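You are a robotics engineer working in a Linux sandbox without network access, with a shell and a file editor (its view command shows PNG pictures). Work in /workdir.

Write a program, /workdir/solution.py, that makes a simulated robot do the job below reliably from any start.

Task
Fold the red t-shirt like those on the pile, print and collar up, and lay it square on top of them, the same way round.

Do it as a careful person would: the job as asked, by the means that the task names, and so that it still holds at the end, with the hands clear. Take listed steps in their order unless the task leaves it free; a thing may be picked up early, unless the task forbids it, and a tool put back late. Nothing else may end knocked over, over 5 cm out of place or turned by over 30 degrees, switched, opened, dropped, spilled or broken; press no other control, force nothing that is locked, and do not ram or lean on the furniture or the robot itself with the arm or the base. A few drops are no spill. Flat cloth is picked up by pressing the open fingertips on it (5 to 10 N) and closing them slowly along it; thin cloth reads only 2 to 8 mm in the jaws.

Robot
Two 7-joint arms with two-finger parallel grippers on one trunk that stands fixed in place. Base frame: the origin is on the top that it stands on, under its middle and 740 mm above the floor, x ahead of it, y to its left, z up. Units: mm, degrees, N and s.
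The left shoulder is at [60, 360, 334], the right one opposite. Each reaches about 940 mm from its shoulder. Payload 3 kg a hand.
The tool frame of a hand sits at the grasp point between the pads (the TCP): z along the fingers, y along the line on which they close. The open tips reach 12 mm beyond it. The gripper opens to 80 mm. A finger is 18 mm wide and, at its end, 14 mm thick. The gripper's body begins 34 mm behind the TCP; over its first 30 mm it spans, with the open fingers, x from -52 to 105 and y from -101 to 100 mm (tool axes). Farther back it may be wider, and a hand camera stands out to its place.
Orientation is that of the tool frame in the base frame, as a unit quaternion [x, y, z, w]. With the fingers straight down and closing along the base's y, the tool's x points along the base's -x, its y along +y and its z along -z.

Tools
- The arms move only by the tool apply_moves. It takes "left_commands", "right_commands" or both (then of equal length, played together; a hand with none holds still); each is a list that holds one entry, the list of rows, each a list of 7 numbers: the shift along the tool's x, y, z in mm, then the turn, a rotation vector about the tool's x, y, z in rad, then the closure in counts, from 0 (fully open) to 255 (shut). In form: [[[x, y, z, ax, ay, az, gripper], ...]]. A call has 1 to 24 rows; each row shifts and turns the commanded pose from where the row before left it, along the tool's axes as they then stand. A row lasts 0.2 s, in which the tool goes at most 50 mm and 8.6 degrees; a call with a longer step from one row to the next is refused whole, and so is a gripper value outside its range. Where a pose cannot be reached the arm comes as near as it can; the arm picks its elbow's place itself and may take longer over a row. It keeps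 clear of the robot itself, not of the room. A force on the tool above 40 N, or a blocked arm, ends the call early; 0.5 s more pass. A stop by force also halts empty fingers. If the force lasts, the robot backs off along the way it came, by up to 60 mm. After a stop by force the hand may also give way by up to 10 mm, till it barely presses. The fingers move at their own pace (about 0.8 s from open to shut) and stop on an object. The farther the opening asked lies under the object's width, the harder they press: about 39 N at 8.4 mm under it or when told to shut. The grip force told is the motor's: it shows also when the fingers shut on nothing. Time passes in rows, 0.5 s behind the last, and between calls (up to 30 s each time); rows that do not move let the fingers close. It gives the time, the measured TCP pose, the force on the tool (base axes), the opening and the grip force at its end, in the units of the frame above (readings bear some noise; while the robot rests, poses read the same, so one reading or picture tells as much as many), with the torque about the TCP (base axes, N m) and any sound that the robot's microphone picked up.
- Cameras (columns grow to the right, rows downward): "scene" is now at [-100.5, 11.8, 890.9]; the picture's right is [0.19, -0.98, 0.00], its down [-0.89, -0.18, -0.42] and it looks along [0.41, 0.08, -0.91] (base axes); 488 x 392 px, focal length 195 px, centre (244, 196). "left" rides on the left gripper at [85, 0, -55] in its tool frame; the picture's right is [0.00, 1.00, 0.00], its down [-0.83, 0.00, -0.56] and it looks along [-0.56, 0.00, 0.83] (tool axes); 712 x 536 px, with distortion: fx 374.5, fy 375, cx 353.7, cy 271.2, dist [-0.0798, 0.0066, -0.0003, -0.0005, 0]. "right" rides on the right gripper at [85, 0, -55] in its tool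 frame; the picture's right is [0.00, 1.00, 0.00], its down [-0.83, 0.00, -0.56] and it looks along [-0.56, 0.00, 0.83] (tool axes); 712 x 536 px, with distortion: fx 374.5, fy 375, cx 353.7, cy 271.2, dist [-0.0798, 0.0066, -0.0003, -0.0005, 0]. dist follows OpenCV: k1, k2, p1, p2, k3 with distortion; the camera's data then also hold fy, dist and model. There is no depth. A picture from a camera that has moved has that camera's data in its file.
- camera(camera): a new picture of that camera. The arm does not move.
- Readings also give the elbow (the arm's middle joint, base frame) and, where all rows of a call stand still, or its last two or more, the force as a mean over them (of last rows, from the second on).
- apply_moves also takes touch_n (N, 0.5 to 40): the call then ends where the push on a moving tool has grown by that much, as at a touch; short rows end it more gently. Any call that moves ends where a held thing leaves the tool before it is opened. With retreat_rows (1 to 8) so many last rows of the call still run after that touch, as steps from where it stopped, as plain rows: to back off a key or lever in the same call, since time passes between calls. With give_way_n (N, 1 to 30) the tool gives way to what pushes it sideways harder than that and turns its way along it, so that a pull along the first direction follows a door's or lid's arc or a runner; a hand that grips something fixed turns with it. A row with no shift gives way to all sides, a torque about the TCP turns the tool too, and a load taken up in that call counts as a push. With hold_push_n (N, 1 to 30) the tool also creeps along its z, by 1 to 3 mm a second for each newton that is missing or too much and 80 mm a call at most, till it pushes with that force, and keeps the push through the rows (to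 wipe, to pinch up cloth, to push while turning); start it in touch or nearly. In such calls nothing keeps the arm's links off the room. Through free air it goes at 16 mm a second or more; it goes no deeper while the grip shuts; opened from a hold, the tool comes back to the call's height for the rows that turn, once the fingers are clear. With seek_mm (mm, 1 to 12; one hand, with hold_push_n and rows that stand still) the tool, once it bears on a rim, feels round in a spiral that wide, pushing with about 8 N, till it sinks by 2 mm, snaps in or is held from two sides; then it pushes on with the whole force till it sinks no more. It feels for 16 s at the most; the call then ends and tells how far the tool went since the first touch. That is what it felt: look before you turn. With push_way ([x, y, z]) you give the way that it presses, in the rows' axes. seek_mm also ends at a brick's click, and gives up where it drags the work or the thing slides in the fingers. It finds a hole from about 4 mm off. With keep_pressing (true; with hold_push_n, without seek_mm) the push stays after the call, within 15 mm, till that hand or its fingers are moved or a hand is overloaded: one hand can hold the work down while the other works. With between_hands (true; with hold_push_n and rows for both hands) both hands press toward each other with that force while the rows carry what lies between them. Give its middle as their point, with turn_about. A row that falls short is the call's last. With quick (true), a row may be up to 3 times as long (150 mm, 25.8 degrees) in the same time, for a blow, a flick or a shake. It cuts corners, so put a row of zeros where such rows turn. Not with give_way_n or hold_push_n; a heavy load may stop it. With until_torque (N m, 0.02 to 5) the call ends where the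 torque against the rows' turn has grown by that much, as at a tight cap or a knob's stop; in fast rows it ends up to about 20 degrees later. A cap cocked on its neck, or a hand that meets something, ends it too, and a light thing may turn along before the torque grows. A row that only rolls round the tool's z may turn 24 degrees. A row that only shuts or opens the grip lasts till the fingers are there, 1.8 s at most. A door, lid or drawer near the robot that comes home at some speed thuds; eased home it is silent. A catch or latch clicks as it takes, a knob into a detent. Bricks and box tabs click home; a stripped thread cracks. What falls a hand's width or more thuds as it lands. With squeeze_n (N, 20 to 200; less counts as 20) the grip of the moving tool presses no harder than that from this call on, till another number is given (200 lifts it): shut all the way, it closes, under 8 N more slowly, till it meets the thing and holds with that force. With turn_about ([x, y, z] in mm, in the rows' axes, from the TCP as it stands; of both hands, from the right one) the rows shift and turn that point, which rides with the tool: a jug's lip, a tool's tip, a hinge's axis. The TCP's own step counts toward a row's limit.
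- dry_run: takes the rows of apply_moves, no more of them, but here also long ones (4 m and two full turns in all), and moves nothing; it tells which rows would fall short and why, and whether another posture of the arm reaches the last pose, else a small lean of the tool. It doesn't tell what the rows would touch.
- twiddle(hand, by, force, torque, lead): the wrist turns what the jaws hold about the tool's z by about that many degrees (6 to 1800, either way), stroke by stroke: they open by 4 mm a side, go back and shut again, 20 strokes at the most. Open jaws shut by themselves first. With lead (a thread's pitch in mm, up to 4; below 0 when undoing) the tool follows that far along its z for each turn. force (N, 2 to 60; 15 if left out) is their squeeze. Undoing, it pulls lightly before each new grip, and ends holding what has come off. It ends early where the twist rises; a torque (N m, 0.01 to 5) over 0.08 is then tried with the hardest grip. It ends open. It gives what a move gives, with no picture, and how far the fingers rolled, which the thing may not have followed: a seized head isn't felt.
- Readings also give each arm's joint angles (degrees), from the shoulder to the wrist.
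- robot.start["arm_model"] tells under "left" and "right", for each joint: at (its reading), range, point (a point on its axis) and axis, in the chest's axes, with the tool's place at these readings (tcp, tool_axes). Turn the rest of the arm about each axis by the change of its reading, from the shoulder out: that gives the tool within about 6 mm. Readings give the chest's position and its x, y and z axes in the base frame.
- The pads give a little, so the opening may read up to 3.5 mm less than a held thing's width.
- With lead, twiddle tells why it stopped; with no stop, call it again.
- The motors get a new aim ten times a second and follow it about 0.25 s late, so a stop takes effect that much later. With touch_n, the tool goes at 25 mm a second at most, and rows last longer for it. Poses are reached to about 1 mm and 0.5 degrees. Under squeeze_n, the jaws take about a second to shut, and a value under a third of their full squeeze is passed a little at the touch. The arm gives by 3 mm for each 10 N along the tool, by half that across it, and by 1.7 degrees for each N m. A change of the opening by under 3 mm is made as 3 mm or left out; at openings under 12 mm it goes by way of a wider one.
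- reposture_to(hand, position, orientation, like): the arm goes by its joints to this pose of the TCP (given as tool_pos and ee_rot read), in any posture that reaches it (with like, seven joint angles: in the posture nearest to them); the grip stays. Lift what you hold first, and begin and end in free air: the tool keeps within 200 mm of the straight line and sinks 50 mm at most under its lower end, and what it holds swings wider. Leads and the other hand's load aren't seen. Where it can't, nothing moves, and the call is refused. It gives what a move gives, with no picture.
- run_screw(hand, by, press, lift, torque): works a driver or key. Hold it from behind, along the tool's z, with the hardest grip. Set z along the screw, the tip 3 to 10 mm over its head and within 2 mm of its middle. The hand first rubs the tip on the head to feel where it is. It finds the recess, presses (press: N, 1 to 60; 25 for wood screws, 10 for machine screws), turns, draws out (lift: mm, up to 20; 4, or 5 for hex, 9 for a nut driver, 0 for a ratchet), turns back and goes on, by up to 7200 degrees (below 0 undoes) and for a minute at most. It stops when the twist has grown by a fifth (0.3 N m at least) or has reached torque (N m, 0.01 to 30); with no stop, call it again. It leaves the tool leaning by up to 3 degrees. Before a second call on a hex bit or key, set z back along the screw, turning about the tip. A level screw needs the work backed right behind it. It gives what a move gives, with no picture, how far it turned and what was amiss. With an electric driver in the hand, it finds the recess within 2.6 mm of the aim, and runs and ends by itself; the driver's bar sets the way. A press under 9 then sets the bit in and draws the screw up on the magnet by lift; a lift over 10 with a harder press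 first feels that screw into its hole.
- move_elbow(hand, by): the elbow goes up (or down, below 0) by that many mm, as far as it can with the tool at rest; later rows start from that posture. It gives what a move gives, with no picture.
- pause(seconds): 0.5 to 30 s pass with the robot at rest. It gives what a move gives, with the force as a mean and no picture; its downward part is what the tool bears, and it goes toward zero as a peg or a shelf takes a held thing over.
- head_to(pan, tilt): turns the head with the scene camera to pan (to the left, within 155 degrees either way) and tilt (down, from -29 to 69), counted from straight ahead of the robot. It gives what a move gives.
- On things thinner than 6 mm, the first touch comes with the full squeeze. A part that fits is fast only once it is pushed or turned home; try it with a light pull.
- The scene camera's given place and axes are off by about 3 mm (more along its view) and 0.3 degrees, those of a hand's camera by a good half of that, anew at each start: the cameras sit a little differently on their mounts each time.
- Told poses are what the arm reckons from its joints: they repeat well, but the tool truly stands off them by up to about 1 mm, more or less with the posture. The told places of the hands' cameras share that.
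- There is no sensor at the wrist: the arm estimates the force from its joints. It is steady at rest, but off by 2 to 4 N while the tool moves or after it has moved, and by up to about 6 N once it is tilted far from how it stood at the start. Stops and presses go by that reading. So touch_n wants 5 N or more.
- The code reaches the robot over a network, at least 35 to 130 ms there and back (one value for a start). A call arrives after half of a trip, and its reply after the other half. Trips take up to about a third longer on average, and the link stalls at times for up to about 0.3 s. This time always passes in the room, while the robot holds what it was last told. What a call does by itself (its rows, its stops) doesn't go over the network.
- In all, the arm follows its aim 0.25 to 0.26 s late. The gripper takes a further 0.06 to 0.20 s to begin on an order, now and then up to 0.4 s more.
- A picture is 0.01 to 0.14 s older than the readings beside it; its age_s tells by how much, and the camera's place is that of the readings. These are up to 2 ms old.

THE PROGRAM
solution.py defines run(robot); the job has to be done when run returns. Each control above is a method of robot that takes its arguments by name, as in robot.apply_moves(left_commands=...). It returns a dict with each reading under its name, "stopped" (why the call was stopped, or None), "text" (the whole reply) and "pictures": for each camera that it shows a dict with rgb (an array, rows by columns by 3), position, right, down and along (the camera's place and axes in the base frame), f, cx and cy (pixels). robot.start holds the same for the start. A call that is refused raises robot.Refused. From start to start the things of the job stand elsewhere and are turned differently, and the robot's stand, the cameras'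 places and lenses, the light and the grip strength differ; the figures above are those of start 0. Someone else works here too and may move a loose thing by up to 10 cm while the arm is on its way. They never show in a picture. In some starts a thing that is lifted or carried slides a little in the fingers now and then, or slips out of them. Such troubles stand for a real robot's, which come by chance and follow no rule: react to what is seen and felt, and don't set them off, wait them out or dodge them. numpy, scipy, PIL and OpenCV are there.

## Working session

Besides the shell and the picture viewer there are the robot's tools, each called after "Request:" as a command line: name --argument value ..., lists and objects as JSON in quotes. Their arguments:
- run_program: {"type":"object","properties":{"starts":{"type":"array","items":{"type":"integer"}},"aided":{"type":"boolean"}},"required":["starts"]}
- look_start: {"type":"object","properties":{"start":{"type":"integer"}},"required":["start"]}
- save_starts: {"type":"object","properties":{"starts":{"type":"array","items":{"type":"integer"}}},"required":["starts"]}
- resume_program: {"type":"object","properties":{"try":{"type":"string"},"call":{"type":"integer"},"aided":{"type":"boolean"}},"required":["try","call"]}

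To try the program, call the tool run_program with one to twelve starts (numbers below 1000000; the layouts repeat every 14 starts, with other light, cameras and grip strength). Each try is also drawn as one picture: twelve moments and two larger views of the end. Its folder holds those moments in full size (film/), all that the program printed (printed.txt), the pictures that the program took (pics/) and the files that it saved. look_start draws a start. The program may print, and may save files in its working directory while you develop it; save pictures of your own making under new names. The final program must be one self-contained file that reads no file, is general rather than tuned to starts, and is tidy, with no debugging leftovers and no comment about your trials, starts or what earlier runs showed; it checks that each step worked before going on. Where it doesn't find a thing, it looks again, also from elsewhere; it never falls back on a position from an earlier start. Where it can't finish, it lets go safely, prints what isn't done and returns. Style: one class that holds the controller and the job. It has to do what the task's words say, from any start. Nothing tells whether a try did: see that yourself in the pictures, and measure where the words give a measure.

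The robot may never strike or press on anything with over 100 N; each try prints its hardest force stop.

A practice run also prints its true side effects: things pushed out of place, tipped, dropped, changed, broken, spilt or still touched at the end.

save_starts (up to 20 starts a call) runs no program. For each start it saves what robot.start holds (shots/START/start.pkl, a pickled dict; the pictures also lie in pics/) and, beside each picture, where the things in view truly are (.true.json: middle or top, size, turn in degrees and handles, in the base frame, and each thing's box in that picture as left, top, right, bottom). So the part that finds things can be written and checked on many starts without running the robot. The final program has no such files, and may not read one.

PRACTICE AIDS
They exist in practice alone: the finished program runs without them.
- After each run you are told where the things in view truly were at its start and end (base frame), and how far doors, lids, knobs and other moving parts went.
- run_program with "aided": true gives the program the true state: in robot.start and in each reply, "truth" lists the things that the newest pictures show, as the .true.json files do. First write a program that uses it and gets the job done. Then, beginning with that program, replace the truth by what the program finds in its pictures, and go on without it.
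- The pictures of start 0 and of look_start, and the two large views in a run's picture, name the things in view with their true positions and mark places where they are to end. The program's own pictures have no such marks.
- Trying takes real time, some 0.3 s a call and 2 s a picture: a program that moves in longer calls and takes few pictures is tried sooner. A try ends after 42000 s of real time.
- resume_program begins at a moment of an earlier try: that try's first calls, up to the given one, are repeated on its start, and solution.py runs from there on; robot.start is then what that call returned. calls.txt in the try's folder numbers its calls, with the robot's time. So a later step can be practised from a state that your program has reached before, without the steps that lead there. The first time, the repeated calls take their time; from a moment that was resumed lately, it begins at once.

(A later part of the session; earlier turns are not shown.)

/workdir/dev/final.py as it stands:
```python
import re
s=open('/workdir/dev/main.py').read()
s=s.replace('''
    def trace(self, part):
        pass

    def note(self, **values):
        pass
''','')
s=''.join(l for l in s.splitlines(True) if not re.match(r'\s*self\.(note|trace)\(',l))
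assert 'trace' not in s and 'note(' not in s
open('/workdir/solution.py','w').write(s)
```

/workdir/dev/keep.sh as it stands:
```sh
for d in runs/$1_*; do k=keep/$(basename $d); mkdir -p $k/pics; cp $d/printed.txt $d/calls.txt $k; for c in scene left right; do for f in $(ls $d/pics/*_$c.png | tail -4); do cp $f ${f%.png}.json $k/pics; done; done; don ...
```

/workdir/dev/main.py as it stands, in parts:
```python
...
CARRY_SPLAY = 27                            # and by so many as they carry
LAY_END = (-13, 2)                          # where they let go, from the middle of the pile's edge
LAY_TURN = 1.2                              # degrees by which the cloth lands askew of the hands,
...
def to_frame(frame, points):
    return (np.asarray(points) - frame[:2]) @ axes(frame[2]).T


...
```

View /tmp/h.png

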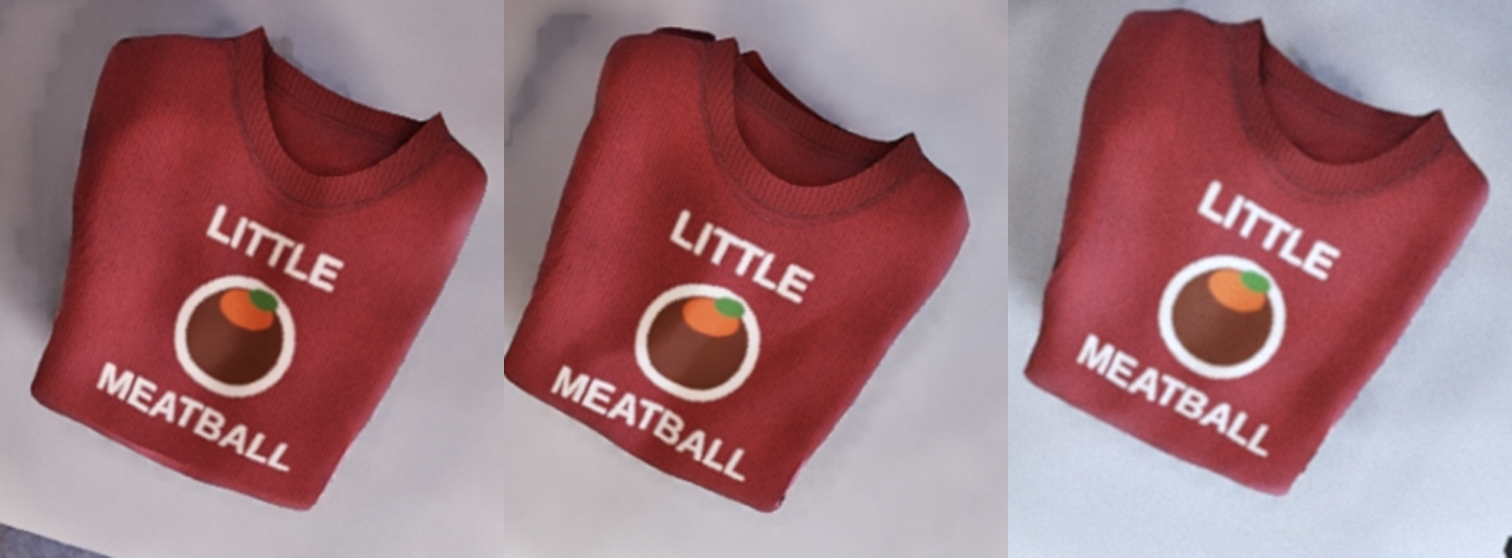

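```bash
cd /workdir && cat > dev/slv.py <<'E'
import sys,glob,re,ast; sys.path.insert(0,'dev')
import numpy as np
from main import to_frame
PILES=[(288,529,-14),(304,461,-13),(403,420,24),(315,447,8),(292,472,32),(324,521,-8),(371,461,-3),(376,391,-26),(337,457,-8),(364,357,9),(327,459,-29),(438,259,-3),(367,382,33),(383,417,-3)]
A=[]
def F(fr,t):
    c=np.array(t['own_corners'],float); c[:,:2]=to_frame(fr,c[:,:2]); return c
def S(a): return ' '.join(f'{x:4.0f}' for x in np.ravel(a))
for d in [d for a in sys.argv[1:] for d in sorted(glob.glob(f'runs/{a}_*'))]:
    L=open(d+'/printed.txt').read().splitlines()
    n=int(d.split('start')[1]); fr=np.array(PILES[n%14],float)
    st={}
    for i,l in enumerate(L):
        if l.startswith("   truth right {'name': 'red"): t=ast.literal_eval(l[l.index('{'):])
        if 'NOTE misfits' in l: k=int(np.argmin(np.array(re.search(r'\[(.*?)\]',l).group(1).split(),float)))
        if 'NOTE widths' in l: w=np.array(re.search(r'widths=\[(.*?)\]',l).group(1).split(),float); m=np.array(re.search(r'middle=\[(.*?)\]',l).group(1).split(),float)
        if 'NOTE shirt' in l: f=np.array(re.search(r'\[(.*?)\]',l).group(1).split(),float); st[k]=F(f,t),t['top_z'],to_frame(f,t['neck'][:2])[1]
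    e=[ast.literal_eval(x[x.index('{'):]) for x in L if x.startswith("   truth left {'name': 'red")][-1]
    c=to_frame(fr,np.array(e['corners'])[:,:2]); nk=to_frame(fr,e['neck'][:2])[1]
    v=[*st[1][0][3,1:],*st[2][0][3,1:],*st[2][0][2,1:],st[2][1],st[2][2],*w,*m,*F(fr,e)[[3,2],1],c[:,1].min()-nk,c[:,1].max()-nk]
    print(f'{d[5:8]} {n:5d}',S(v)); A.append(v)
A=np.array(A); print('           R1y  R1z  R2y  R2z  L2y  L2z  top neck   w...           mid...        Rend Lend  R    L');print(' '*9,S(A.mean(0))); print(' '*9,S(A.std(0))); print(' '*9,S(100*np.corrcoef(A.T)[-2]))
E
python3 dev/slv.py 080 091 092
```

```text
080  2813   59    1   75    1  -41    5   23    5  167  166  164    0   -1   -2    2  -48 -104   89
080  5612   58    1   68    1  -49    5   25    5  169  170  171   -1   -1   -2   -6  -46 -103   83
080  8400   49    9   67    2  -60    5   23    0  165  169  172   -1   -0    1   18  -51  -91   86
080  8401   42   10   65    1  -49    5   23   -6  164  170  175   -1    0    2   -2  -54  -97   84
080  8402   56    1   66    1  -47    5   25    4  171  174  177   -2   -1    1   -8  -49  -98   84
080  8403   59    1   69    1  -55    5   25    2  169  169  169   -0   -1   -2   35  -40  -96   86
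080  8404   50    7   68    1  -46    4   26    5  170  165  160   -2   -1   -0   22  -36  -91  106
080  8406   60    1   72    1  -52    4   22   -0  165  170  174    2   -1   -3    1  -63  -75   87
080  8407   43   10   68    1  -55    5   24   -6  166  170  174    3    3    3   -4  -45  -87  103
080  8409   63    1   -6   12  -57    5   23   -4  176  178  180    1   -1   -3    2  -35 -106   97
080  8410   58    1   69    1  -51    4   23    2  168  168  167    0   -1   -2   -1  -54  -95   89
080  8411   58    1   68    1  -49    4   24   -6  167  169  172    2    2    2    3  -56  -96   89
091 11200   57    1   69    1  -43    5   23    6  168  172  176   -4   -1    3  -11  -52 -100   84
091 11201   59    1   67    1  -47    4   23    4  169  170  171   -2   -3   -4   -2  -53 -106   83
091 11202   60    1   63    1  -59    5   20   -5  175  176  178   -0   -0   -1  -12  -44 -100   93
091 11203   59    1   68    1  -42    4   23    2  165  171  177   -3   -1    1    1  -37 -105   86
091 11204   60    1   63    1  -57    5   21   -9  176  176  176    8    4   -0   -3  -41  -90   96
091 11205   43    8   65    1  -51    5   23    3  167  167  168   -3   -3   -3   13  -54 -102   90
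091 11208   56    1   70    1  -44    5   23   -0  165  170  174   -1    1    3   13  -58  -96   88
091 11210   56    1   70    1  -46    4   25    5  170  167  164   -1   -1   -1   -9  -30 -103   80
092 11200   57    1   66    1  -48    5   24    0  169  175  181   -3   -1    0    2  -44  -97   92
092 11201   47    7   67    1  -44    4   25    2  169  167  164   -1    0    1    3  -49  -89   87
092 11202   39    8   61    1  -42    5   24   -3  168  170  172   -0   -0    0   17  -38 -105   87
092 11203   61    1   73    1  -42    5   26    3  162  166  172    0   -1   -2  -23  -54  -88   80
092 11204   58    1   64    1  -56    6   24   -8  176  175  174    6    2   -2  -13  -42  -89  101
092 11206   50    8   64    1  -47    5   24    1  172  174  176   -1   -1   -2   -6  -48  -89   95
092 11207   64    1   72    2  -51    5   24   -3  162  168  173    2    0   -2    4  -61  -87   88
092 11209   60    1   69    2  -43    5   24   -5  162  171  180    0    1    1   -2  -38  -97   89
092 11210   57    1   72    1  -44    5   23    4  168  167  166    0   -2   -4   38  -46 -107   88
092 11211   59    1   73    1  -37    5   23    3  166  168  171   -1   -1   -2   16  -46  -89   88
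092 11212   53    2   66    1  -44    5   31   -2  169  168  167    1   -0   -1  -40  -42  -94   87
092  5612   61    1   73    1  -42    5   25    3  168  166  164   -1   -1   -1   25  -33  -99   79
           R1y  R1z  R2y  R2z  L2y  L2z  top neck   w...           mid...        Rend Lend  R    L
            55    3   66    1  -48    5   24    0  168  170  172   -0   -0   -1    2  -46  -96   89
             6    3   13    2    6    0    2    4    4    3    5    2    1    2   15    8    7    6
            -1   16   27  -23  -22    0    6  -29  -19   -6    5   42   42   11  -15  -40  100   28
```

```bash
cd /workdir && python3 dev/edges.py 092 | cut -c1-70; sed -n '/def inspect/,$p' solution.py
```

```text
  5612 L12 L/R 105 -83 fold 96 -76 along -117 115 size 189x231 strip 1
 11200 L0  L/R 103 -88 fold 92 -83 along -117 117 size 191x234 strip 1
 11201 L1  L/R 91 -100 fold 83 -88 along -112 123 size 190x235 strip 1
 11202 L2  L/R 95 -102 fold 89 -82 along -111 118 size 197x229 strip 1
 11203 L3  L/R 92 -92 fold 87 -82 along -113 118 size 184x231 strip 16
 11204 L4  L/R 90 -106 fold 81 -97 along -108 125 size 196x233 strip 1
 11206 L6  L/R 94 -94 fold 87 -80 along -106 117 size 189x223 strip 17
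 11207 L7  L/R 89 -100 fold 84 -88 along -120 114 size 189x233 strip 1
 11209 L9  L/R 109 -85 fold 94 -78 along -119 111 size 195x230 strip 1
 11210 L10 L/R 107 -93 fold 86 -81 along -109 113 size 200x222 strip 1
 11211 L11 L/R 104 -89 fold 93 -78 along -115 111 size 193x227 strip 1
 11212 L12 L/R 97 -106 fold 85 -89 along -110 122 size 204x232 strip 1
[  98.1  -94.9   88.   -83.5 -113.   116.9  193.1  229.9  169.5  170.4
[7.  7.6 4.6 5.8 4.2 4.3 5.3 4.  3.4 3.5 6.2]
    def inspect(self):
        """Checks from above that the shirt lies like the one under it."""
        picture = self.look_down(self.pile[:2])
        design = self.find_print(picture, self.pile[:2], self.pile_top + 30, self.pile[2])
        patch = self.patch_near(self.redness(picture, MAP, self.pile_top + 15), self.pile[:2])
        if design is None or patch is None:
            raise RuntimeError("the print doesn't show smooth on top")
        offset = np.abs(to_frame(self.pile, design[:2]) - self.pile_design_at).max()
        overhang = (np.abs(to_frame(self.pile, patch["outline"])) - self.pile_size / 2).max()
        turned = abs(wrap(design[2] - self.pile[2]))
        result = f"{offset:.0f} mm and {turned:.0f} degrees off the pile, with {overhang:.0f} mm overhang"
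        if max(offset, overhang) > TOLERANCE or turned > 10:
            raise RuntimeError(f"the shirt lies {result}")
        print(f"Done: the folded shirt lies {result}.")

    def next_step(self):
        """Does what the shirt needs next, as it was last seen."""
        if self.steps_done == 2:
            self.measure_pile()
            sway = self.lift_by_middle()
            self.follow_pile()
            self.lay_on_pile(sway)
        elif self.steps_done == 1:
            self.fold_side(1)
        else:
            place = self.work_place()
            if np.abs(to_base(place, self.outline) - to_base(self.shirt, self.outline)).max() > 15:
                self.slide_to(place)
            else:
                self.fold_side(-1)

    def attempt(self, step):
        try:
            step()
        except RuntimeError as setback:
            print(f"Setback: {setback}.")
            self.put_down()

    def fold_and_stack(self):
        self.find_things()
        self.learn_shirt()
        self.measure_pile()
        for _ in range(MOST_STEPS):
            self.locate_shirt()
            self.attempt(self.next_step)
            if self.steps_done == 3:
                self.attempt(self.flatten_fold)
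                self.attempt(self.smooth_top)
                self.inspect()
                return
        raise RuntimeError("there were too many setbacks")

    def run(self):
        try:
            self.fold_and_stack()
        except (RuntimeError, self.robot.Refused) as trouble:
            print(f"Not done: {', '.join(STEPS[self.steps_done:])}. Reason: {trouble}.")
            try:
                self.put_down()
            except (RuntimeError, self.robot.Refused):
                self.robot.apply_moves(**{hand + "_commands": [[[0] * 7] * 4] for hand in HANDS})


def run(robot):
    ShirtFolder(robot).run()
```

```bash
cd /workdir && sed -i 's/^LAY_END = (-13, 2) /LAY_END = (-12, 4) /' dev/main.py && python3 dev/final.py && cp solution.py dev/final_094.py && diff dev/final_093.py solution.py; grep -n -i -E "start|try|trial|debug|open\(|truth" solution.py
```

```text
47c47
< LAY_END = (-13, 2)                          # where they let go, from the middle of the pile's edge
---
> LAY_END = (-12, 4)                          # where they let go, from the middle of the pile's edge
116:        self.state = robot.start
201:        try:
225:        try:
431:        """Notes the flat shirt's outline and print, in the frame that its symmetry gives."""
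439:        def asymmetry(guess):
443:        rough = min(range(-90, 90, 3), key=lambda yaw: asymmetry([yaw, 0]).mean())
444:        middle = frame_of(least_squares(asymmetry, [rough + 0.5, 0.5], loss="cauchy", f_scale=3).x)
708:        try:
729:        try:
733:            try:
```

Request:
run_program --starts '[16802,16803,16804,16805,16806,16807,16808,16809,16810,16811,16812,16813]'

```text
start 16802: the program ran to its end; ended at 163 s after 94 calls; force stops 0; side effects: none; picture: runs/094_start16802/film.png
truly, at the start (base frame, mm): red t-shirt middle [282.0, -34.0, 2.0], its own corners (two of the hem, then the upper outer ends) [[530.0, -174.0, 2.0], [494.0, 157.0, 2.0], [141.0, 205.0, 3.0], [197.0, -296.0, 2.0]], the middle of its top edge [80.0, -56.0, 2.0], 100% lying open; folded red t-shirt middle [403.0, 420.0, 52.0], turned 114.0 degrees; folded red t-shirt middle [397.0, 430.0, 31.0], turned 115.0 degrees; folded red t-shirt middle [394.0, 420.0, 10.0], turned 113.0 degrees
truly, at the end (base frame, mm): red t-shirt middle [414.0, 425.0, 76.0], its own corners (two of the hem, then the upper outer ends) [[347.0, 377.0, 73.0], [343.0, 399.0, 83.0], [397.0, 361.0, 84.0], [373.0, 401.0, 71.0]], the middle of its top edge [307.0, 387.0, 64.0], 27% lying open; folded red t-shirt middle [403.0, 420.0, 52.0], turned 114.0 degrees; folded red t-shirt middle [397.0, 430.0, 31.0], turned 115.0 degrees; folded red t-shirt middle [394.0, 420.0, 10.0], turned 113.0 degrees
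Done: the folded shirt lies 12 mm and 2 degrees off the pile, with 8 mm overhang.

start 16803: the program ran to its end; ended at 155 s after 95 calls; force stops 0; side effects: none; picture: runs/094_start16803/film.png
truly, at the start (base frame, mm): red t-shirt middle [312.0, -2.0, 2.0], its own corners (two of the hem, then the upper outer ends) [[548.0, -162.0, 2.0], [538.0, 171.0, 2.0], [190.0, 247.0, 3.0], [205.0, -258.0, 3.0]], the middle of its top edge [109.0, -8.0, 2.0], 100% lying open; folded red t-shirt middle [315.0, 447.0, 52.0], turned 98.0 degrees; folded red t-shirt middle [309.0, 448.0, 31.0], turned 99.0 degrees
truly, at the end (base frame, mm): red t-shirt middle [327.0, 448.0, 76.0], its own corners (two of the hem, then the upper outer ends) [[244.0, 414.0, 71.0], [244.0, 453.0, 76.0], [274.0, 396.0, 81.0], [277.0, 444.0, 69.0]], the middle of its top edge [219.0, 433.0, 64.0], 27% lying open; folded red t-shirt middle [315.0, 447.0, 52.0], turned 98.0 degrees; folded red t-shirt middle [309.0, 448.0, 31.0], turned 99.0 degrees; folded red t-shirt middle [304.0, 441.0, 10.0], turned 97.0 degrees
Done: the folded shirt lies 5 mm and 0 degrees off the pile, with 12 mm overhang.

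start 16804: the program ran to its end; ended at 168 s after 95 calls; force stops 0; side effects: none; picture: runs/094_start16804/film.png
truly, at the start (base frame, mm): red t-shirt middle [279.0, 17.0, 2.0], its own corners (two of the hem, then the upper outer ends) [[547.0, -81.0, 2.0], [458.0, 240.0, 2.0], [101.0, 230.0, 3.0], [236.0, -256.0, 3.0]], the middle of its top edge [84.0, -37.0, 2.0], 100% lying open; folded red t-shirt middle [292.0, 472.0, 52.0], turned 122.0 degrees; folded red t-shirt middle [287.0, 480.0, 31.0], turned 123.0 degrees; folded red t-shirt middle [285.0, 472.0, 10.0], turned 120.0 degrees
truly, at the end (base frame, mm): red t-shirt middle [303.0, 480.0, 78.0], its own corners (two of the hem, then the upper outer ends) [[253.0, 389.0, 64.0], [232.0, 435.0, 75.0], [275.0, 415.0, 89.0], [278.0, 442.0, 70.0]], the middle of its top edge [199.0, 430.0, 64.0], 28% lying open; folded red t-shirt middle [292.0, 472.0, 52.0], turned 122.0 degrees; folded red t-shirt middle [287.0, 480.0, 31.0], turned 123.0 degrees; folded red t-shirt middle [285.0, 472.0, 10.0], turned 120.0 degrees
Done: the folded shirt lies 12 mm and 4 degrees off the pile, with 12 mm overhang.

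start 16805: the program ran to its end; ended at 176 s after 95 calls; force stops 0; side effects: none; picture: runs/094_start16805/film.png
truly, at the start (base frame, mm): red t-shirt middle [286.0, 2.0, 2.0], its own corners (two of the hem, then the upper outer ends) [[533.0, -141.0, 2.0], [500.0, 191.0, 2.0], [147.0, 242.0, 3.0], [196.0, -260.0, 3.0]], the middle of its top edge [84.0, -17.0, 2.0], 100% lying open; folded red t-shirt middle [324.0, 521.0, 52.0], turned 82.0 degrees; folded red t-shirt middle [322.0, 533.0, 31.0], turned 83.0 degrees; folded red t-shirt middle [316.0, 530.0, 10.0], turned 81.0 degrees
truly, at the end (base frame, mm): red t-shirt middle [336.0, 521.0, 75.0], its own corners (two of the hem, then the upper outer ends) [[263.0, 506.0, 85.0], [264.0, 558.0, 86.0], [288.0, 496.0, 81.0], [283.0, 552.0, 69.0]], the middle of its top edge [228.0, 540.0, 64.0], 29% lying open; folded red t-shirt middle [324.0, 521.0, 52.0], turned 82.0 degrees; folded red t-shirt middle [322.0, 533.0, 31.0], turned 83.0 degrees; folded red t-shirt middle [316.0, 530.0, 10.0], turned 81.0 degrees
Done: the folded shirt lies 6 mm and 1 degrees off the pile, with 13 mm overhang.

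start 16806: the program ran to its end; ended at 154 s after 95 calls; force stops 0; side effects: none; picture: runs/094_start16806/film.png
truly, at the start (base frame, mm): red t-shirt middle [314.0, 23.0, 2.0], its own corners (two of the hem, then the upper outer ends) [[549.0, -139.0, 2.0], [542.0, 194.0, 2.0], [194.0, 273.0, 3.0], [205.0, -232.0, 3.0]], the middle of its top edge [111.0, 19.0, 2.0], 100% lying open; folded red t-shirt middle [371.0, 461.0, 52.0], turned 87.0 degrees; folded red t-shirt middle [367.0, 469.0, 31.0], turned 88.0 degrees; folded red t-shirt middle [362.0, 465.0, 10.0], turned 86.0 degrees
truly, at the end (base frame, mm): red t-shirt middle [387.0, 464.0, 74.0], its own corners (two of the hem, then the upper outer ends) [[296.0, 453.0, 72.0], [307.0, 488.0, 76.0], [339.0, 419.0, 76.0], [338.0, 474.0, 69.0]], the middle of its top edge [270.0, 479.0, 64.0], 28% lying open; folded red t-shirt middle [371.0, 461.0, 52.0], turned 87.0 degrees; folded red t-shirt middle [367.0, 469.0, 31.0], turned 88.0 degrees; folded red t-shirt middle [362.0, 465.0, 10.0], turned 86.0 degrees
Done: the folded shirt lies 9 mm and 3 degrees off the pile, with 12 mm overhang.

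start 16807: the program ran to its end; ended at 161 s after 93 calls; force stops 0; side effects: none; picture: runs/094_start16807/film.png
truly, at the start (base frame, mm): red t-shirt middle [272.0, 2.0, 2.0], its own corners (two of the hem, then the upper outer ends) [[499.0, -170.0, 2.0], [507.0, 163.0, 2.0], [163.0, 257.0, 3.0], [152.0, -247.0, 3.0]], the middle of its top edge [69.0, 7.0, 2.0], 100% lying open; folded red t-shirt middle [376.0, 391.0, 52.0], turned 64.0 degrees; folded red t-shirt middle [378.0, 395.0, 31.0], turned 65.0 degrees; folded red t-shirt middle [371.0, 391.0, 10.0], turned 63.0 degrees
truly, at the end (base frame, mm): red t-shirt middle [385.0, 388.0, 78.0], its own corners (two of the hem, then the upper outer ends) [[297.0, 388.0, 69.0], [331.0, 439.0, 85.0], [326.0, 353.0, 91.0], [337.0, 401.0, 73.0]], the middle of its top edge [295.0, 441.0, 64.0], 26% lying open; folded red t-shirt middle [376.0, 391.0, 52.0], turned 64.0 degrees; folded red t-shirt middle [378.0, 395.0, 31.0], turned 65.0 degrees; folded red t-shirt middle [371.0, 391.0, 10.0], turned 63.0 degrees
Done: the folded shirt lies 8 mm and 2 degrees off the pile, with 8 mm overhang.

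start 16808: the program ran to its end; ended at 168 s after 95 calls; force stops 0; side effects: none; picture: runs/094_start16808/film.png
truly, at the start (base frame, mm): red t-shirt middle [289.0, -25.0, 2.0], its own corners (two of the hem, then the upper outer ends) [[523.0, -188.0, 2.0], [518.0, 145.0, 2.0], [170.0, 225.0, 3.0], [178.0, -279.0, 3.0]], the middle of its top edge [86.0, -28.0, 2.0], 100% lying open; folded red t-shirt middle [337.0, 457.0, 52.0], turned 82.0 degrees; folded red t-shirt middle [335.0, 469.0, 31.0], turned 83.0 degrees; folded red t-shirt middle [329.0, 466.0, 10.0], turned 80.0 degrees
truly, at the end (base frame, mm): red t-shirt middle [347.0, 459.0, 75.0], its own corners (two of the hem, then the upper outer ends) [[251.0, 428.0, 75.0], [263.0, 499.0, 73.0], [302.0, 418.0, 78.0], [300.0, 463.0, 68.0]], the middle of its top edge [235.0, 483.0, 64.0], 28% lying open; folded red t-shirt middle [337.0, 457.0, 52.0], turned 82.0 degrees; folded red t-shirt middle [335.0, 469.0, 31.0], turned 83.0 degrees; folded red t-shirt middle [329.0, 466.0, 10.0], turned 80.0 degrees
Done: the folded shirt lies 9 mm and 2 degrees off the pile, with 10 mm overhang.

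start 16809: the program ran to its end; ended at 160 s after 91 calls; force stops 0; side effects: none; picture: runs/094_start16809/film.png
truly, at the start (base frame, mm): red t-shirt middle [276.0, -40.0, 2.0], its own corners (two of the hem, then the upper outer ends) [[548.0, -128.0, 2.0], [446.0, 189.0, 2.0], [92.0, 166.0, 2.0], [244.0, -315.0, 3.0]], the middle of its top edge [83.0, -102.0, 2.0], 100% lying open; folded red t-shirt middle [364.0, 357.0, 52.0], turned 99.0 degrees; folded red t-shirt middle [358.0, 358.0, 31.0], turned 100.0 degrees; folded red t-shirt middle [353.0, 351.0, 10.0], turned 97.0 degrees
truly, at the end (base frame, mm): red t-shirt middle [368.0, 360.0, 79.0], its own corners (two of the hem, then the upper outer ends) [[284.0, 306.0, 73.0], [282.0, 368.0, 75.0], [316.0, 308.0, 89.0], [323.0, 352.0, 67.0]], the middle of its top edge [260.0, 348.0, 66.0], 27% lying open; folded red t-shirt middle [364.0, 357.0, 52.0], turned 99.0 degrees; folded red t-shirt middle [358.0, 358.0, 31.0], turned 100.0 degrees; folded red t-shirt middle [353.0, 351.0, 10.0], turned 97.0 degrees
Done: the folded shirt lies 13 mm and 0 degrees off the pile, with 8 mm overhang.

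start 16810: the program ran to its end; ended at 160 s after 95 calls; force stops 0; side effects: none; picture: runs/094_start16810/film.png
truly, at the start (base frame, mm): red t-shirt middle [288.0, -27.0, 2.0], its own corners (two of the hem, then the upper outer ends) [[558.0, -118.0, 2.0], [460.0, 200.0, 2.0], [105.0, 181.0, 3.0], [253.0, -302.0, 3.0]], the middle of its top edge [94.0, -86.0, 2.0], 100% lying open; folded red t-shirt middle [327.0, 459.0, 52.0], turned 61.0 degrees; folded red t-shirt middle [329.0, 463.0, 31.0], turned 62.0 degrees; folded red t-shirt middle [322.0, 460.0, 10.0], turned 59.0 degrees
truly, at the end (base frame, mm): red t-shirt middle [334.0, 452.0, 78.0], its own corners (two of the hem, then the upper outer ends) [[216.0, 419.0, 64.0], [271.0, 511.0, 71.0], [265.0, 447.0, 88.0], [305.0, 488.0, 83.0]], the middle of its top edge [244.0, 513.0, 64.0], 27% lying open; folded red t-shirt middle [327.0, 459.0, 52.0], turned 61.0 degrees; folded red t-shirt middle [329.0, 463.0, 31.0], turned 62.0 degrees; folded red t-shirt middle [322.0, 460.0, 10.0], turned 59.0 degrees
Done: the folded shirt lies 9 mm and 1 degrees off the pile, with 9 mm overhang.

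start 16811: the program ran to its end; ended at 150 s after 91 calls; force stops 0; side effects: none; picture: runs/094_start16811/film.png
truly, at the start (base frame, mm): red t-shirt middle [322.0, -65.0, 2.0], its own corners (two of the hem, then the upper outer ends) [[576.0, -194.0, 2.0], [525.0, 135.0, 2.0], [170.0, 167.0, 3.0], [248.0, -332.0, 3.0]], the middle of its top edge [122.0, -96.0, 2.0], 100% lying open; folded red t-shirt middle [438.0, 259.0, 52.0], turned 87.0 degrees; folded red t-shirt middle [435.0, 268.0, 31.0], turned 88.0 degrees; folded red t-shirt middle [430.0, 264.0, 10.0], turned 86.0 degrees
truly, at the end (base frame, mm): red t-shirt middle [449.0, 256.0, 75.0], its own corners (two of the hem, then the upper outer ends) [[356.0, 237.0, 73.0], [370.0, 273.0, 79.0], [389.0, 213.0, 77.0], [409.0, 278.0, 84.0]], the middle of its top edge [347.0, 254.0, 66.0], 27% lying open; folded red t-shirt middle [438.0, 259.0, 52.0], turned 87.0 degrees; folded red t-shirt middle [435.0, 268.0, 31.0], turned 88.0 degrees; folded red t-shirt middle [430.0, 264.0, 10.0], turned 86.0 degrees
Done: the folded shirt lies 4 mm and 5 degrees off the pile, with 13 mm overhang.

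start 16812: the program ran to its end; ended at 154 s after 91 calls; force stops 0; side effects: none; picture: runs/094_start16812/film.png
truly, at the start (base frame, mm): red t-shirt middle [280.0, -14.0, 2.0], its own corners (two of the hem, then the upper outer ends) [[549.0, -108.0, 2.0], [455.0, 212.0, 2.0], [98.0, 196.0, 2.0], [242.0, -288.0, 3.0]], the middle of its top edge [86.0, -71.0, 2.0], 100% lying open; folded red t-shirt middle [367.0, 382.0, 52.0], turned 123.0 degrees; folded red t-shirt middle [361.0, 390.0, 31.0], turned 124.0 degrees; folded red t-shirt middle [360.0, 382.0, 10.0], turned 121.0 degrees
truly, at the end (base frame, mm): red t-shirt middle [374.0, 391.0, 75.0], its own corners (two of the hem, then the upper outer ends) [[309.0, 335.0, 71.0], [304.0, 360.0, 76.0], [360.0, 321.0, 80.0], [309.0, 373.0, 79.0]], the middle of its top edge [272.0, 342.0, 64.0], 29% lying open; folded red t-shirt middle [367.0, 382.0, 52.0], turned 123.0 degrees; folded red t-shirt middle [361.0, 390.0, 31.0], turned 124.0 degrees; folded red t-shirt middle [360.0, 382.0, 10.0], turned 121.0 degrees
Done: the folded shirt lies 14 mm and 4 degrees off the pile, with 13 mm overhang.

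start 16813: the program ran to its end; ended at 153 s after 95 calls; force stops 0; side effects: none; picture: runs/094_start16813/film.png
truly, at the start (base frame, mm): red t-shirt middle [302.0, -14.0, 2.0], its own corners (two of the hem, then the upper outer ends) [[531.0, -183.0, 2.0], [535.0, 150.0, 2.0], [190.0, 240.0, 3.0], [186.0, -264.0, 2.0]], the middle of its top edge [99.0, -11.0, 2.0], 100% lying open; folded red t-shirt middle [383.0, 417.0, 52.0], turned 87.0 degrees; folded red t-shirt middle [379.0, 426.0, 31.0], turned 88.0 degrees; folded red t-shirt middle [374.0, 422.0, 10.0], turned 85.0 degrees
truly, at the end (base frame, mm): red t-shirt middle [391.0, 413.0, 77.0], its own corners (two of the hem, then the upper outer ends) [[313.0, 402.0, 68.0], [306.0, 430.0, 70.0], [350.0, 364.0, 81.0], [344.0, 405.0, 72.0]], the middle of its top edge [287.0, 418.0, 64.0], 26% lying open; folded red t-shirt middle [383.0, 417.0, 52.0], turned 87.0 degrees; folded red t-shirt middle [379.0, 426.0, 31.0], turned 88.0 degrees; folded red t-shirt middle [374.0, 422.0, 10.0], turned 85.0 degrees
Done: the folded shirt lies 5 mm and 2 degrees off the pile, with 8 mm overhang.
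```

```bash
cd /workdir; cmp solution.py dev/final_094.py && echo same; sh dev/keep.sh 094; python3 dev/edges.py 094; rm -f /tmp/e.png; python3 dev/ev.py 094; cat runs/094_*/printed.txt | grep -v '^Done' | head
```

```text
same
 16802 L2  L/R 94 -90 fold 88 -78 along -115 115 size 184x230 strip 171 171 180
 16803 L3  L/R 96 -103 fold 86 -85 along -111 122 size 199x233 strip 170 176 176
 16804 L4  L/R 104 -90 fold 91 -82 along -111 117 size 194x228 strip 170 168 166
 16805 L5  L/R 97 -106 fold 88 -87 along -115 115 size 203x230 strip 174 176 178
 16806 L6  L/R 102 -88 fold 90 -83 along -113 123 size 190x236 strip 170 172 176
 16807 L7  L/R 94 -98 fold 84 -83 along -108 113 size 192x221 strip 164 162 168
 16808 L8  L/R 99 -89 fold 92 -83 along -120 116 size 188x236 strip 168 174 177
 16809 L9  L/R 99 -96 fold 88 -84 along -117 112 size 195x229 strip 168 170 174
 16810 L10 L/R 92 -103 fold 80 -89 along -112 115 size 194x226 strip 170 172 178
 16811 L11 L/R 89 -104 fold 82 -88 along -108 120 size 193x228 strip 172 168 174
 16812 L12 L/R 105 -94 fold 95 -78 along -112 115 size 200x227 strip 170 172 178
 16813 L13 L/R 85 -99 fold 84 -88 along -119 109 size 184x229 strip 170 174 174
[  96.2  -96.6   87.4  -84.  -113.4  116.   192.9  229.4  169.5  171.2  175. ]
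[5.8 6.  4.1 3.6 3.7 3.8 5.6 3.9 2.4 3.7 4. ]
```

View /tmp/e.png

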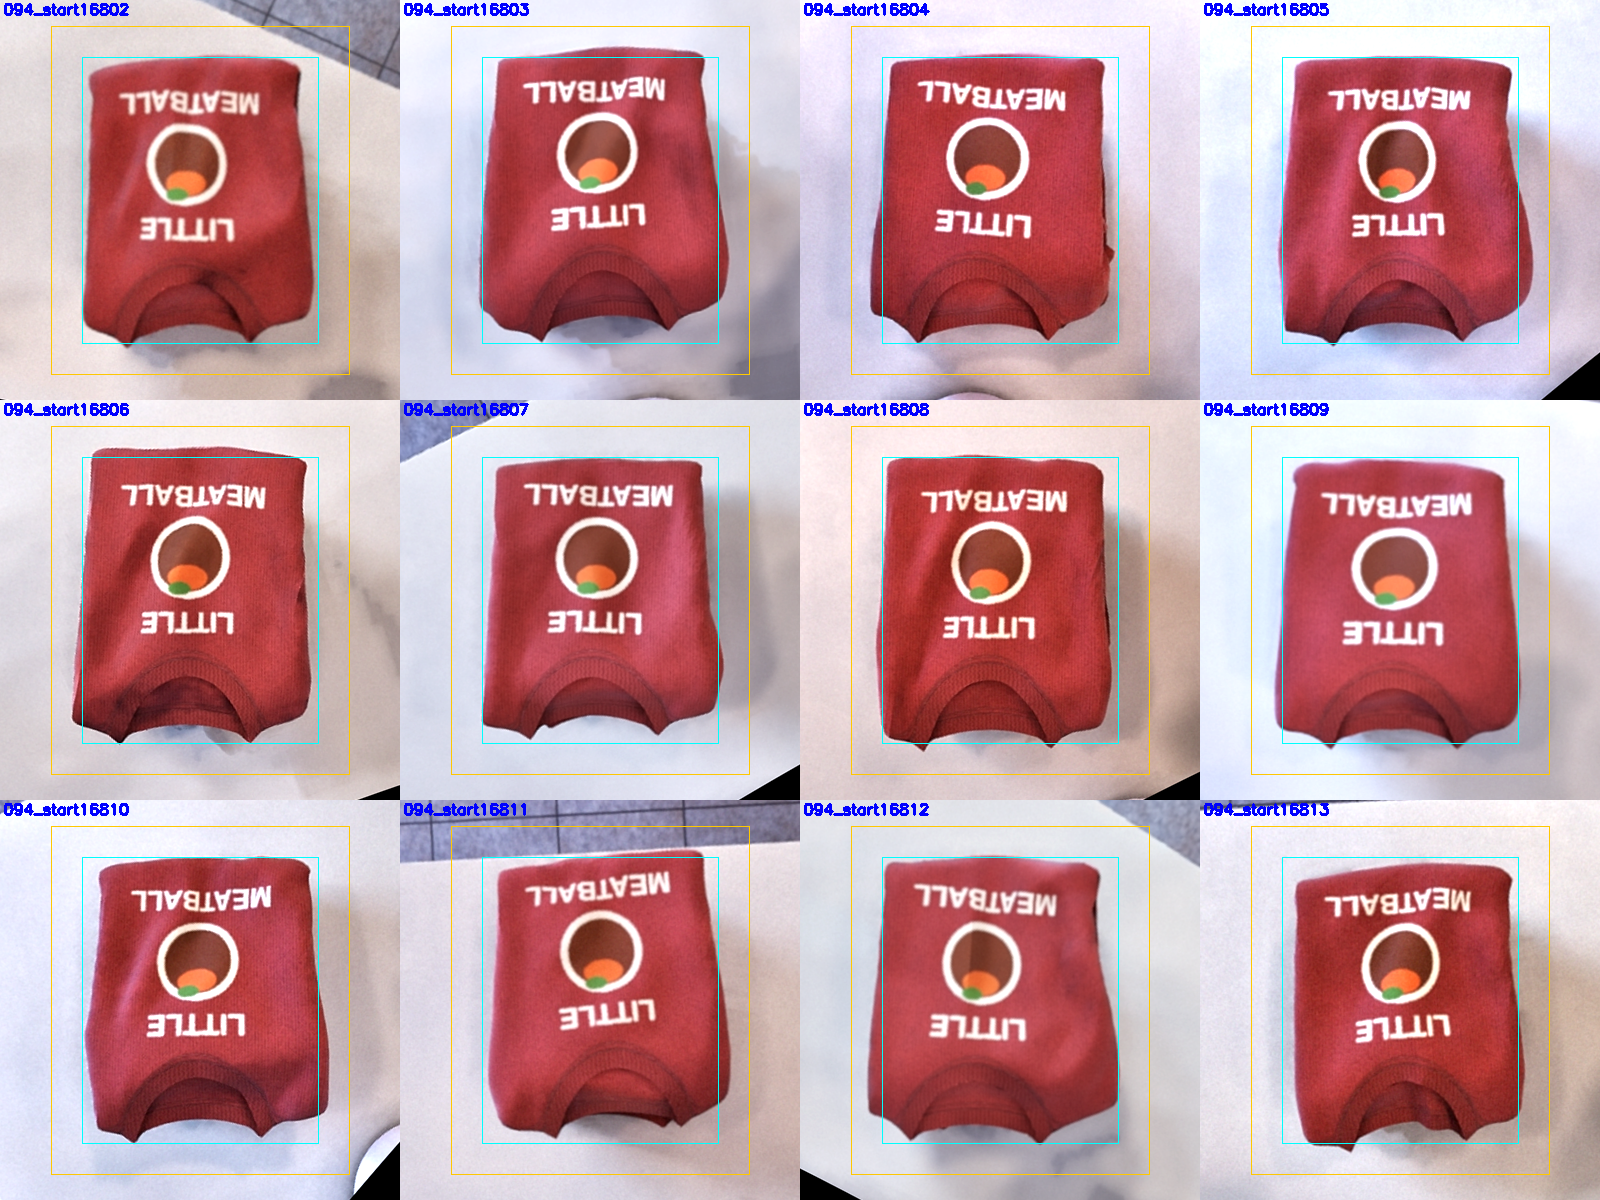

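View /workdir/runs/094_start16810/film.png

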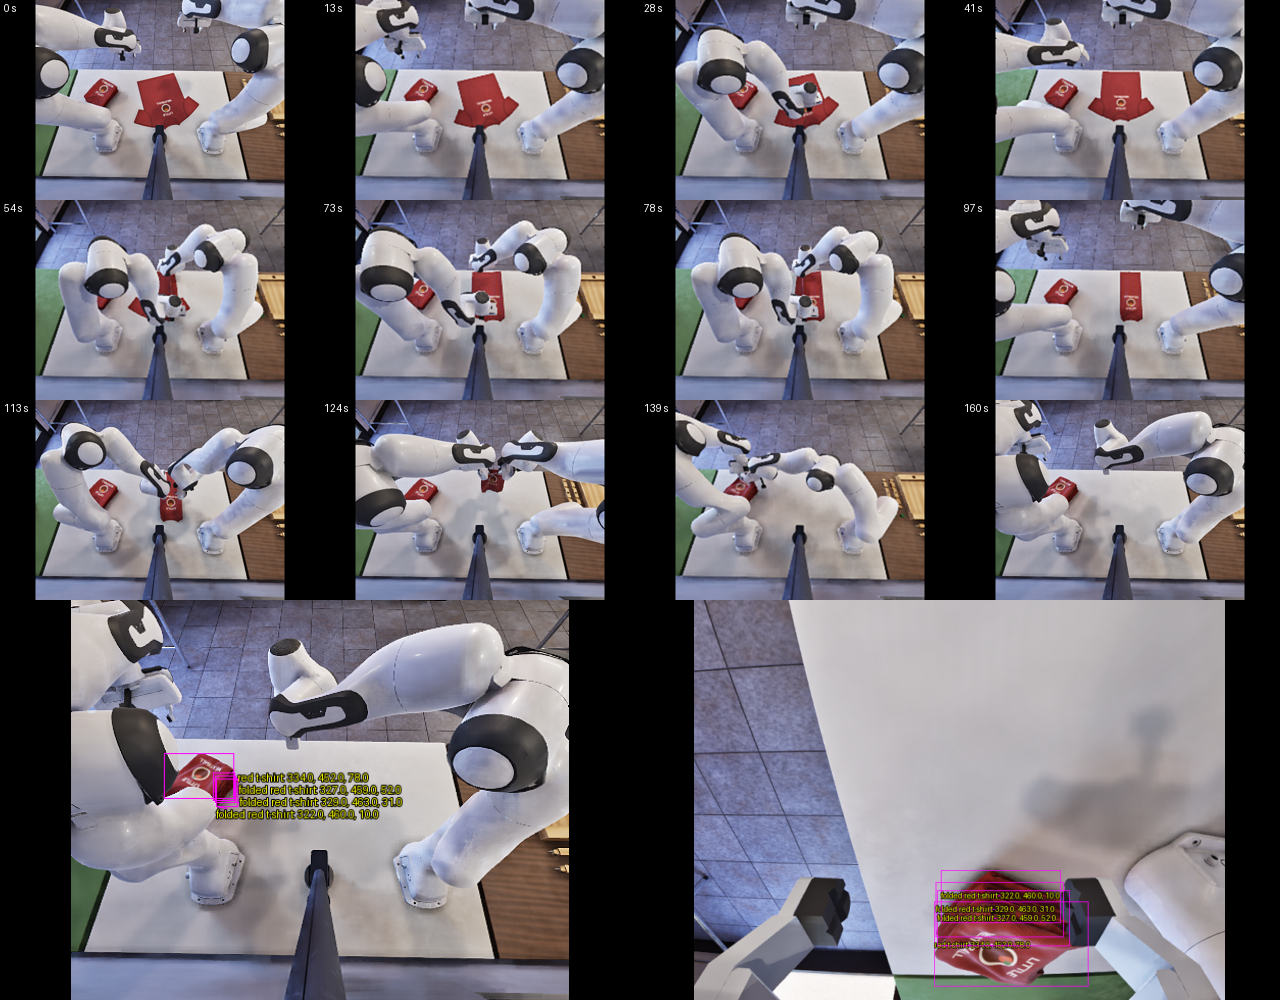

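Request:
run_program --starts '[16800,16801]'

```text
start 16800: the program ran to its end; ended at 160 s after 95 calls; force stops 0; side effects: none; picture: runs/095_start16800/film.png
truly, at the start (base frame, mm): red t-shirt middle [326.0, 57.0, 2.0], its own corners (two of the hem, then the upper outer ends) [[576.0, -80.0, 2.0], [536.0, 250.0, 2.0], [182.0, 294.0, 3.0], [242.0, -207.0, 3.0]], the middle of its top edge [125.0, 33.0, 2.0], 100% lying open; folded red t-shirt middle [288.0, 529.0, 52.0], turned 76.0 degrees; folded red t-shirt middle [288.0, 542.0, 31.0], turned 77.0 degrees; folded red t-shirt middle [281.0, 536.0, 10.0], turned 74.0 degrees
truly, at the end (base frame, mm): red t-shirt middle [297.0, 530.0, 75.0], its own corners (two of the hem, then the upper outer ends) [[205.0, 539.0, 71.0], [229.0, 570.0, 78.0], [239.0, 488.0, 85.0], [256.0, 540.0, 75.0]], the middle of its top edge [188.0, 564.0, 64.0], 28% lying open; folded red t-shirt middle [289.0, 529.0, 52.0], turned 76.0 degrees; folded red t-shirt middle [288.0, 542.0, 31.0], turned 77.0 degrees; folded red t-shirt middle [281.0, 536.0, 10.0], turned 74.0 degrees
Done: the folded shirt lies 10 mm and 2 degrees off the pile, with 9 mm overhang.

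start 16801: the program ran to its end; ended at 157 s after 95 calls; force stops 0; side effects: none; picture: runs/095_start16801/film.png
truly, at the start (base frame, mm): red t-shirt middle [312.0, -3.0, 2.0], its own corners (two of the hem, then the upper outer ends) [[565.0, -135.0, 2.0], [518.0, 195.0, 2.0], [163.0, 231.0, 2.0], [234.0, -269.0, 3.0]], the middle of its top edge [111.0, -31.0, 2.0], 100% lying open
truly, at the end (base frame, mm): red t-shirt middle [316.0, 457.0, 77.0], its own corners (two of the hem, then the upper outer ends) [[231.0, 463.0, 69.0], [253.0, 498.0, 74.0], [269.0, 425.0, 77.0], [280.0, 480.0, 77.0]], the middle of its top edge [205.0, 487.0, 64.0], 27% lying open; folded red t-shirt middle [304.0, 461.0, 52.0], turned 77.0 degrees; folded red t-shirt middle [303.0, 475.0, 31.0], turned 78.0 degrees; folded red t-shirt middle [297.0, 468.0, 10.0], turned 76.0 degrees
Done: the folded shirt lies 8 mm and 0 degrees off the pile, with 9 mm overhang.
```

```bash
cd /workdir && cmp solution.py dev/final_094.py && echo same; python3 dev/edges.py 095 | head -2; python3 dev/ev.py 095
```

```text
same
 16800 L0  L/R 95 -98 fold 85 -88 along -119 113 size 192x232 strip 172 172 178
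 16801 L1  L/R 90 -96 fold 83 -86 along -117 118 size 186x235 strip 165 166 177
```

View /tmp/e.png

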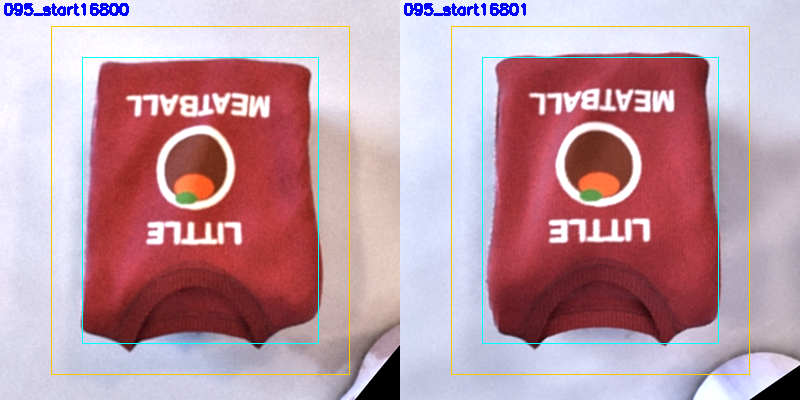

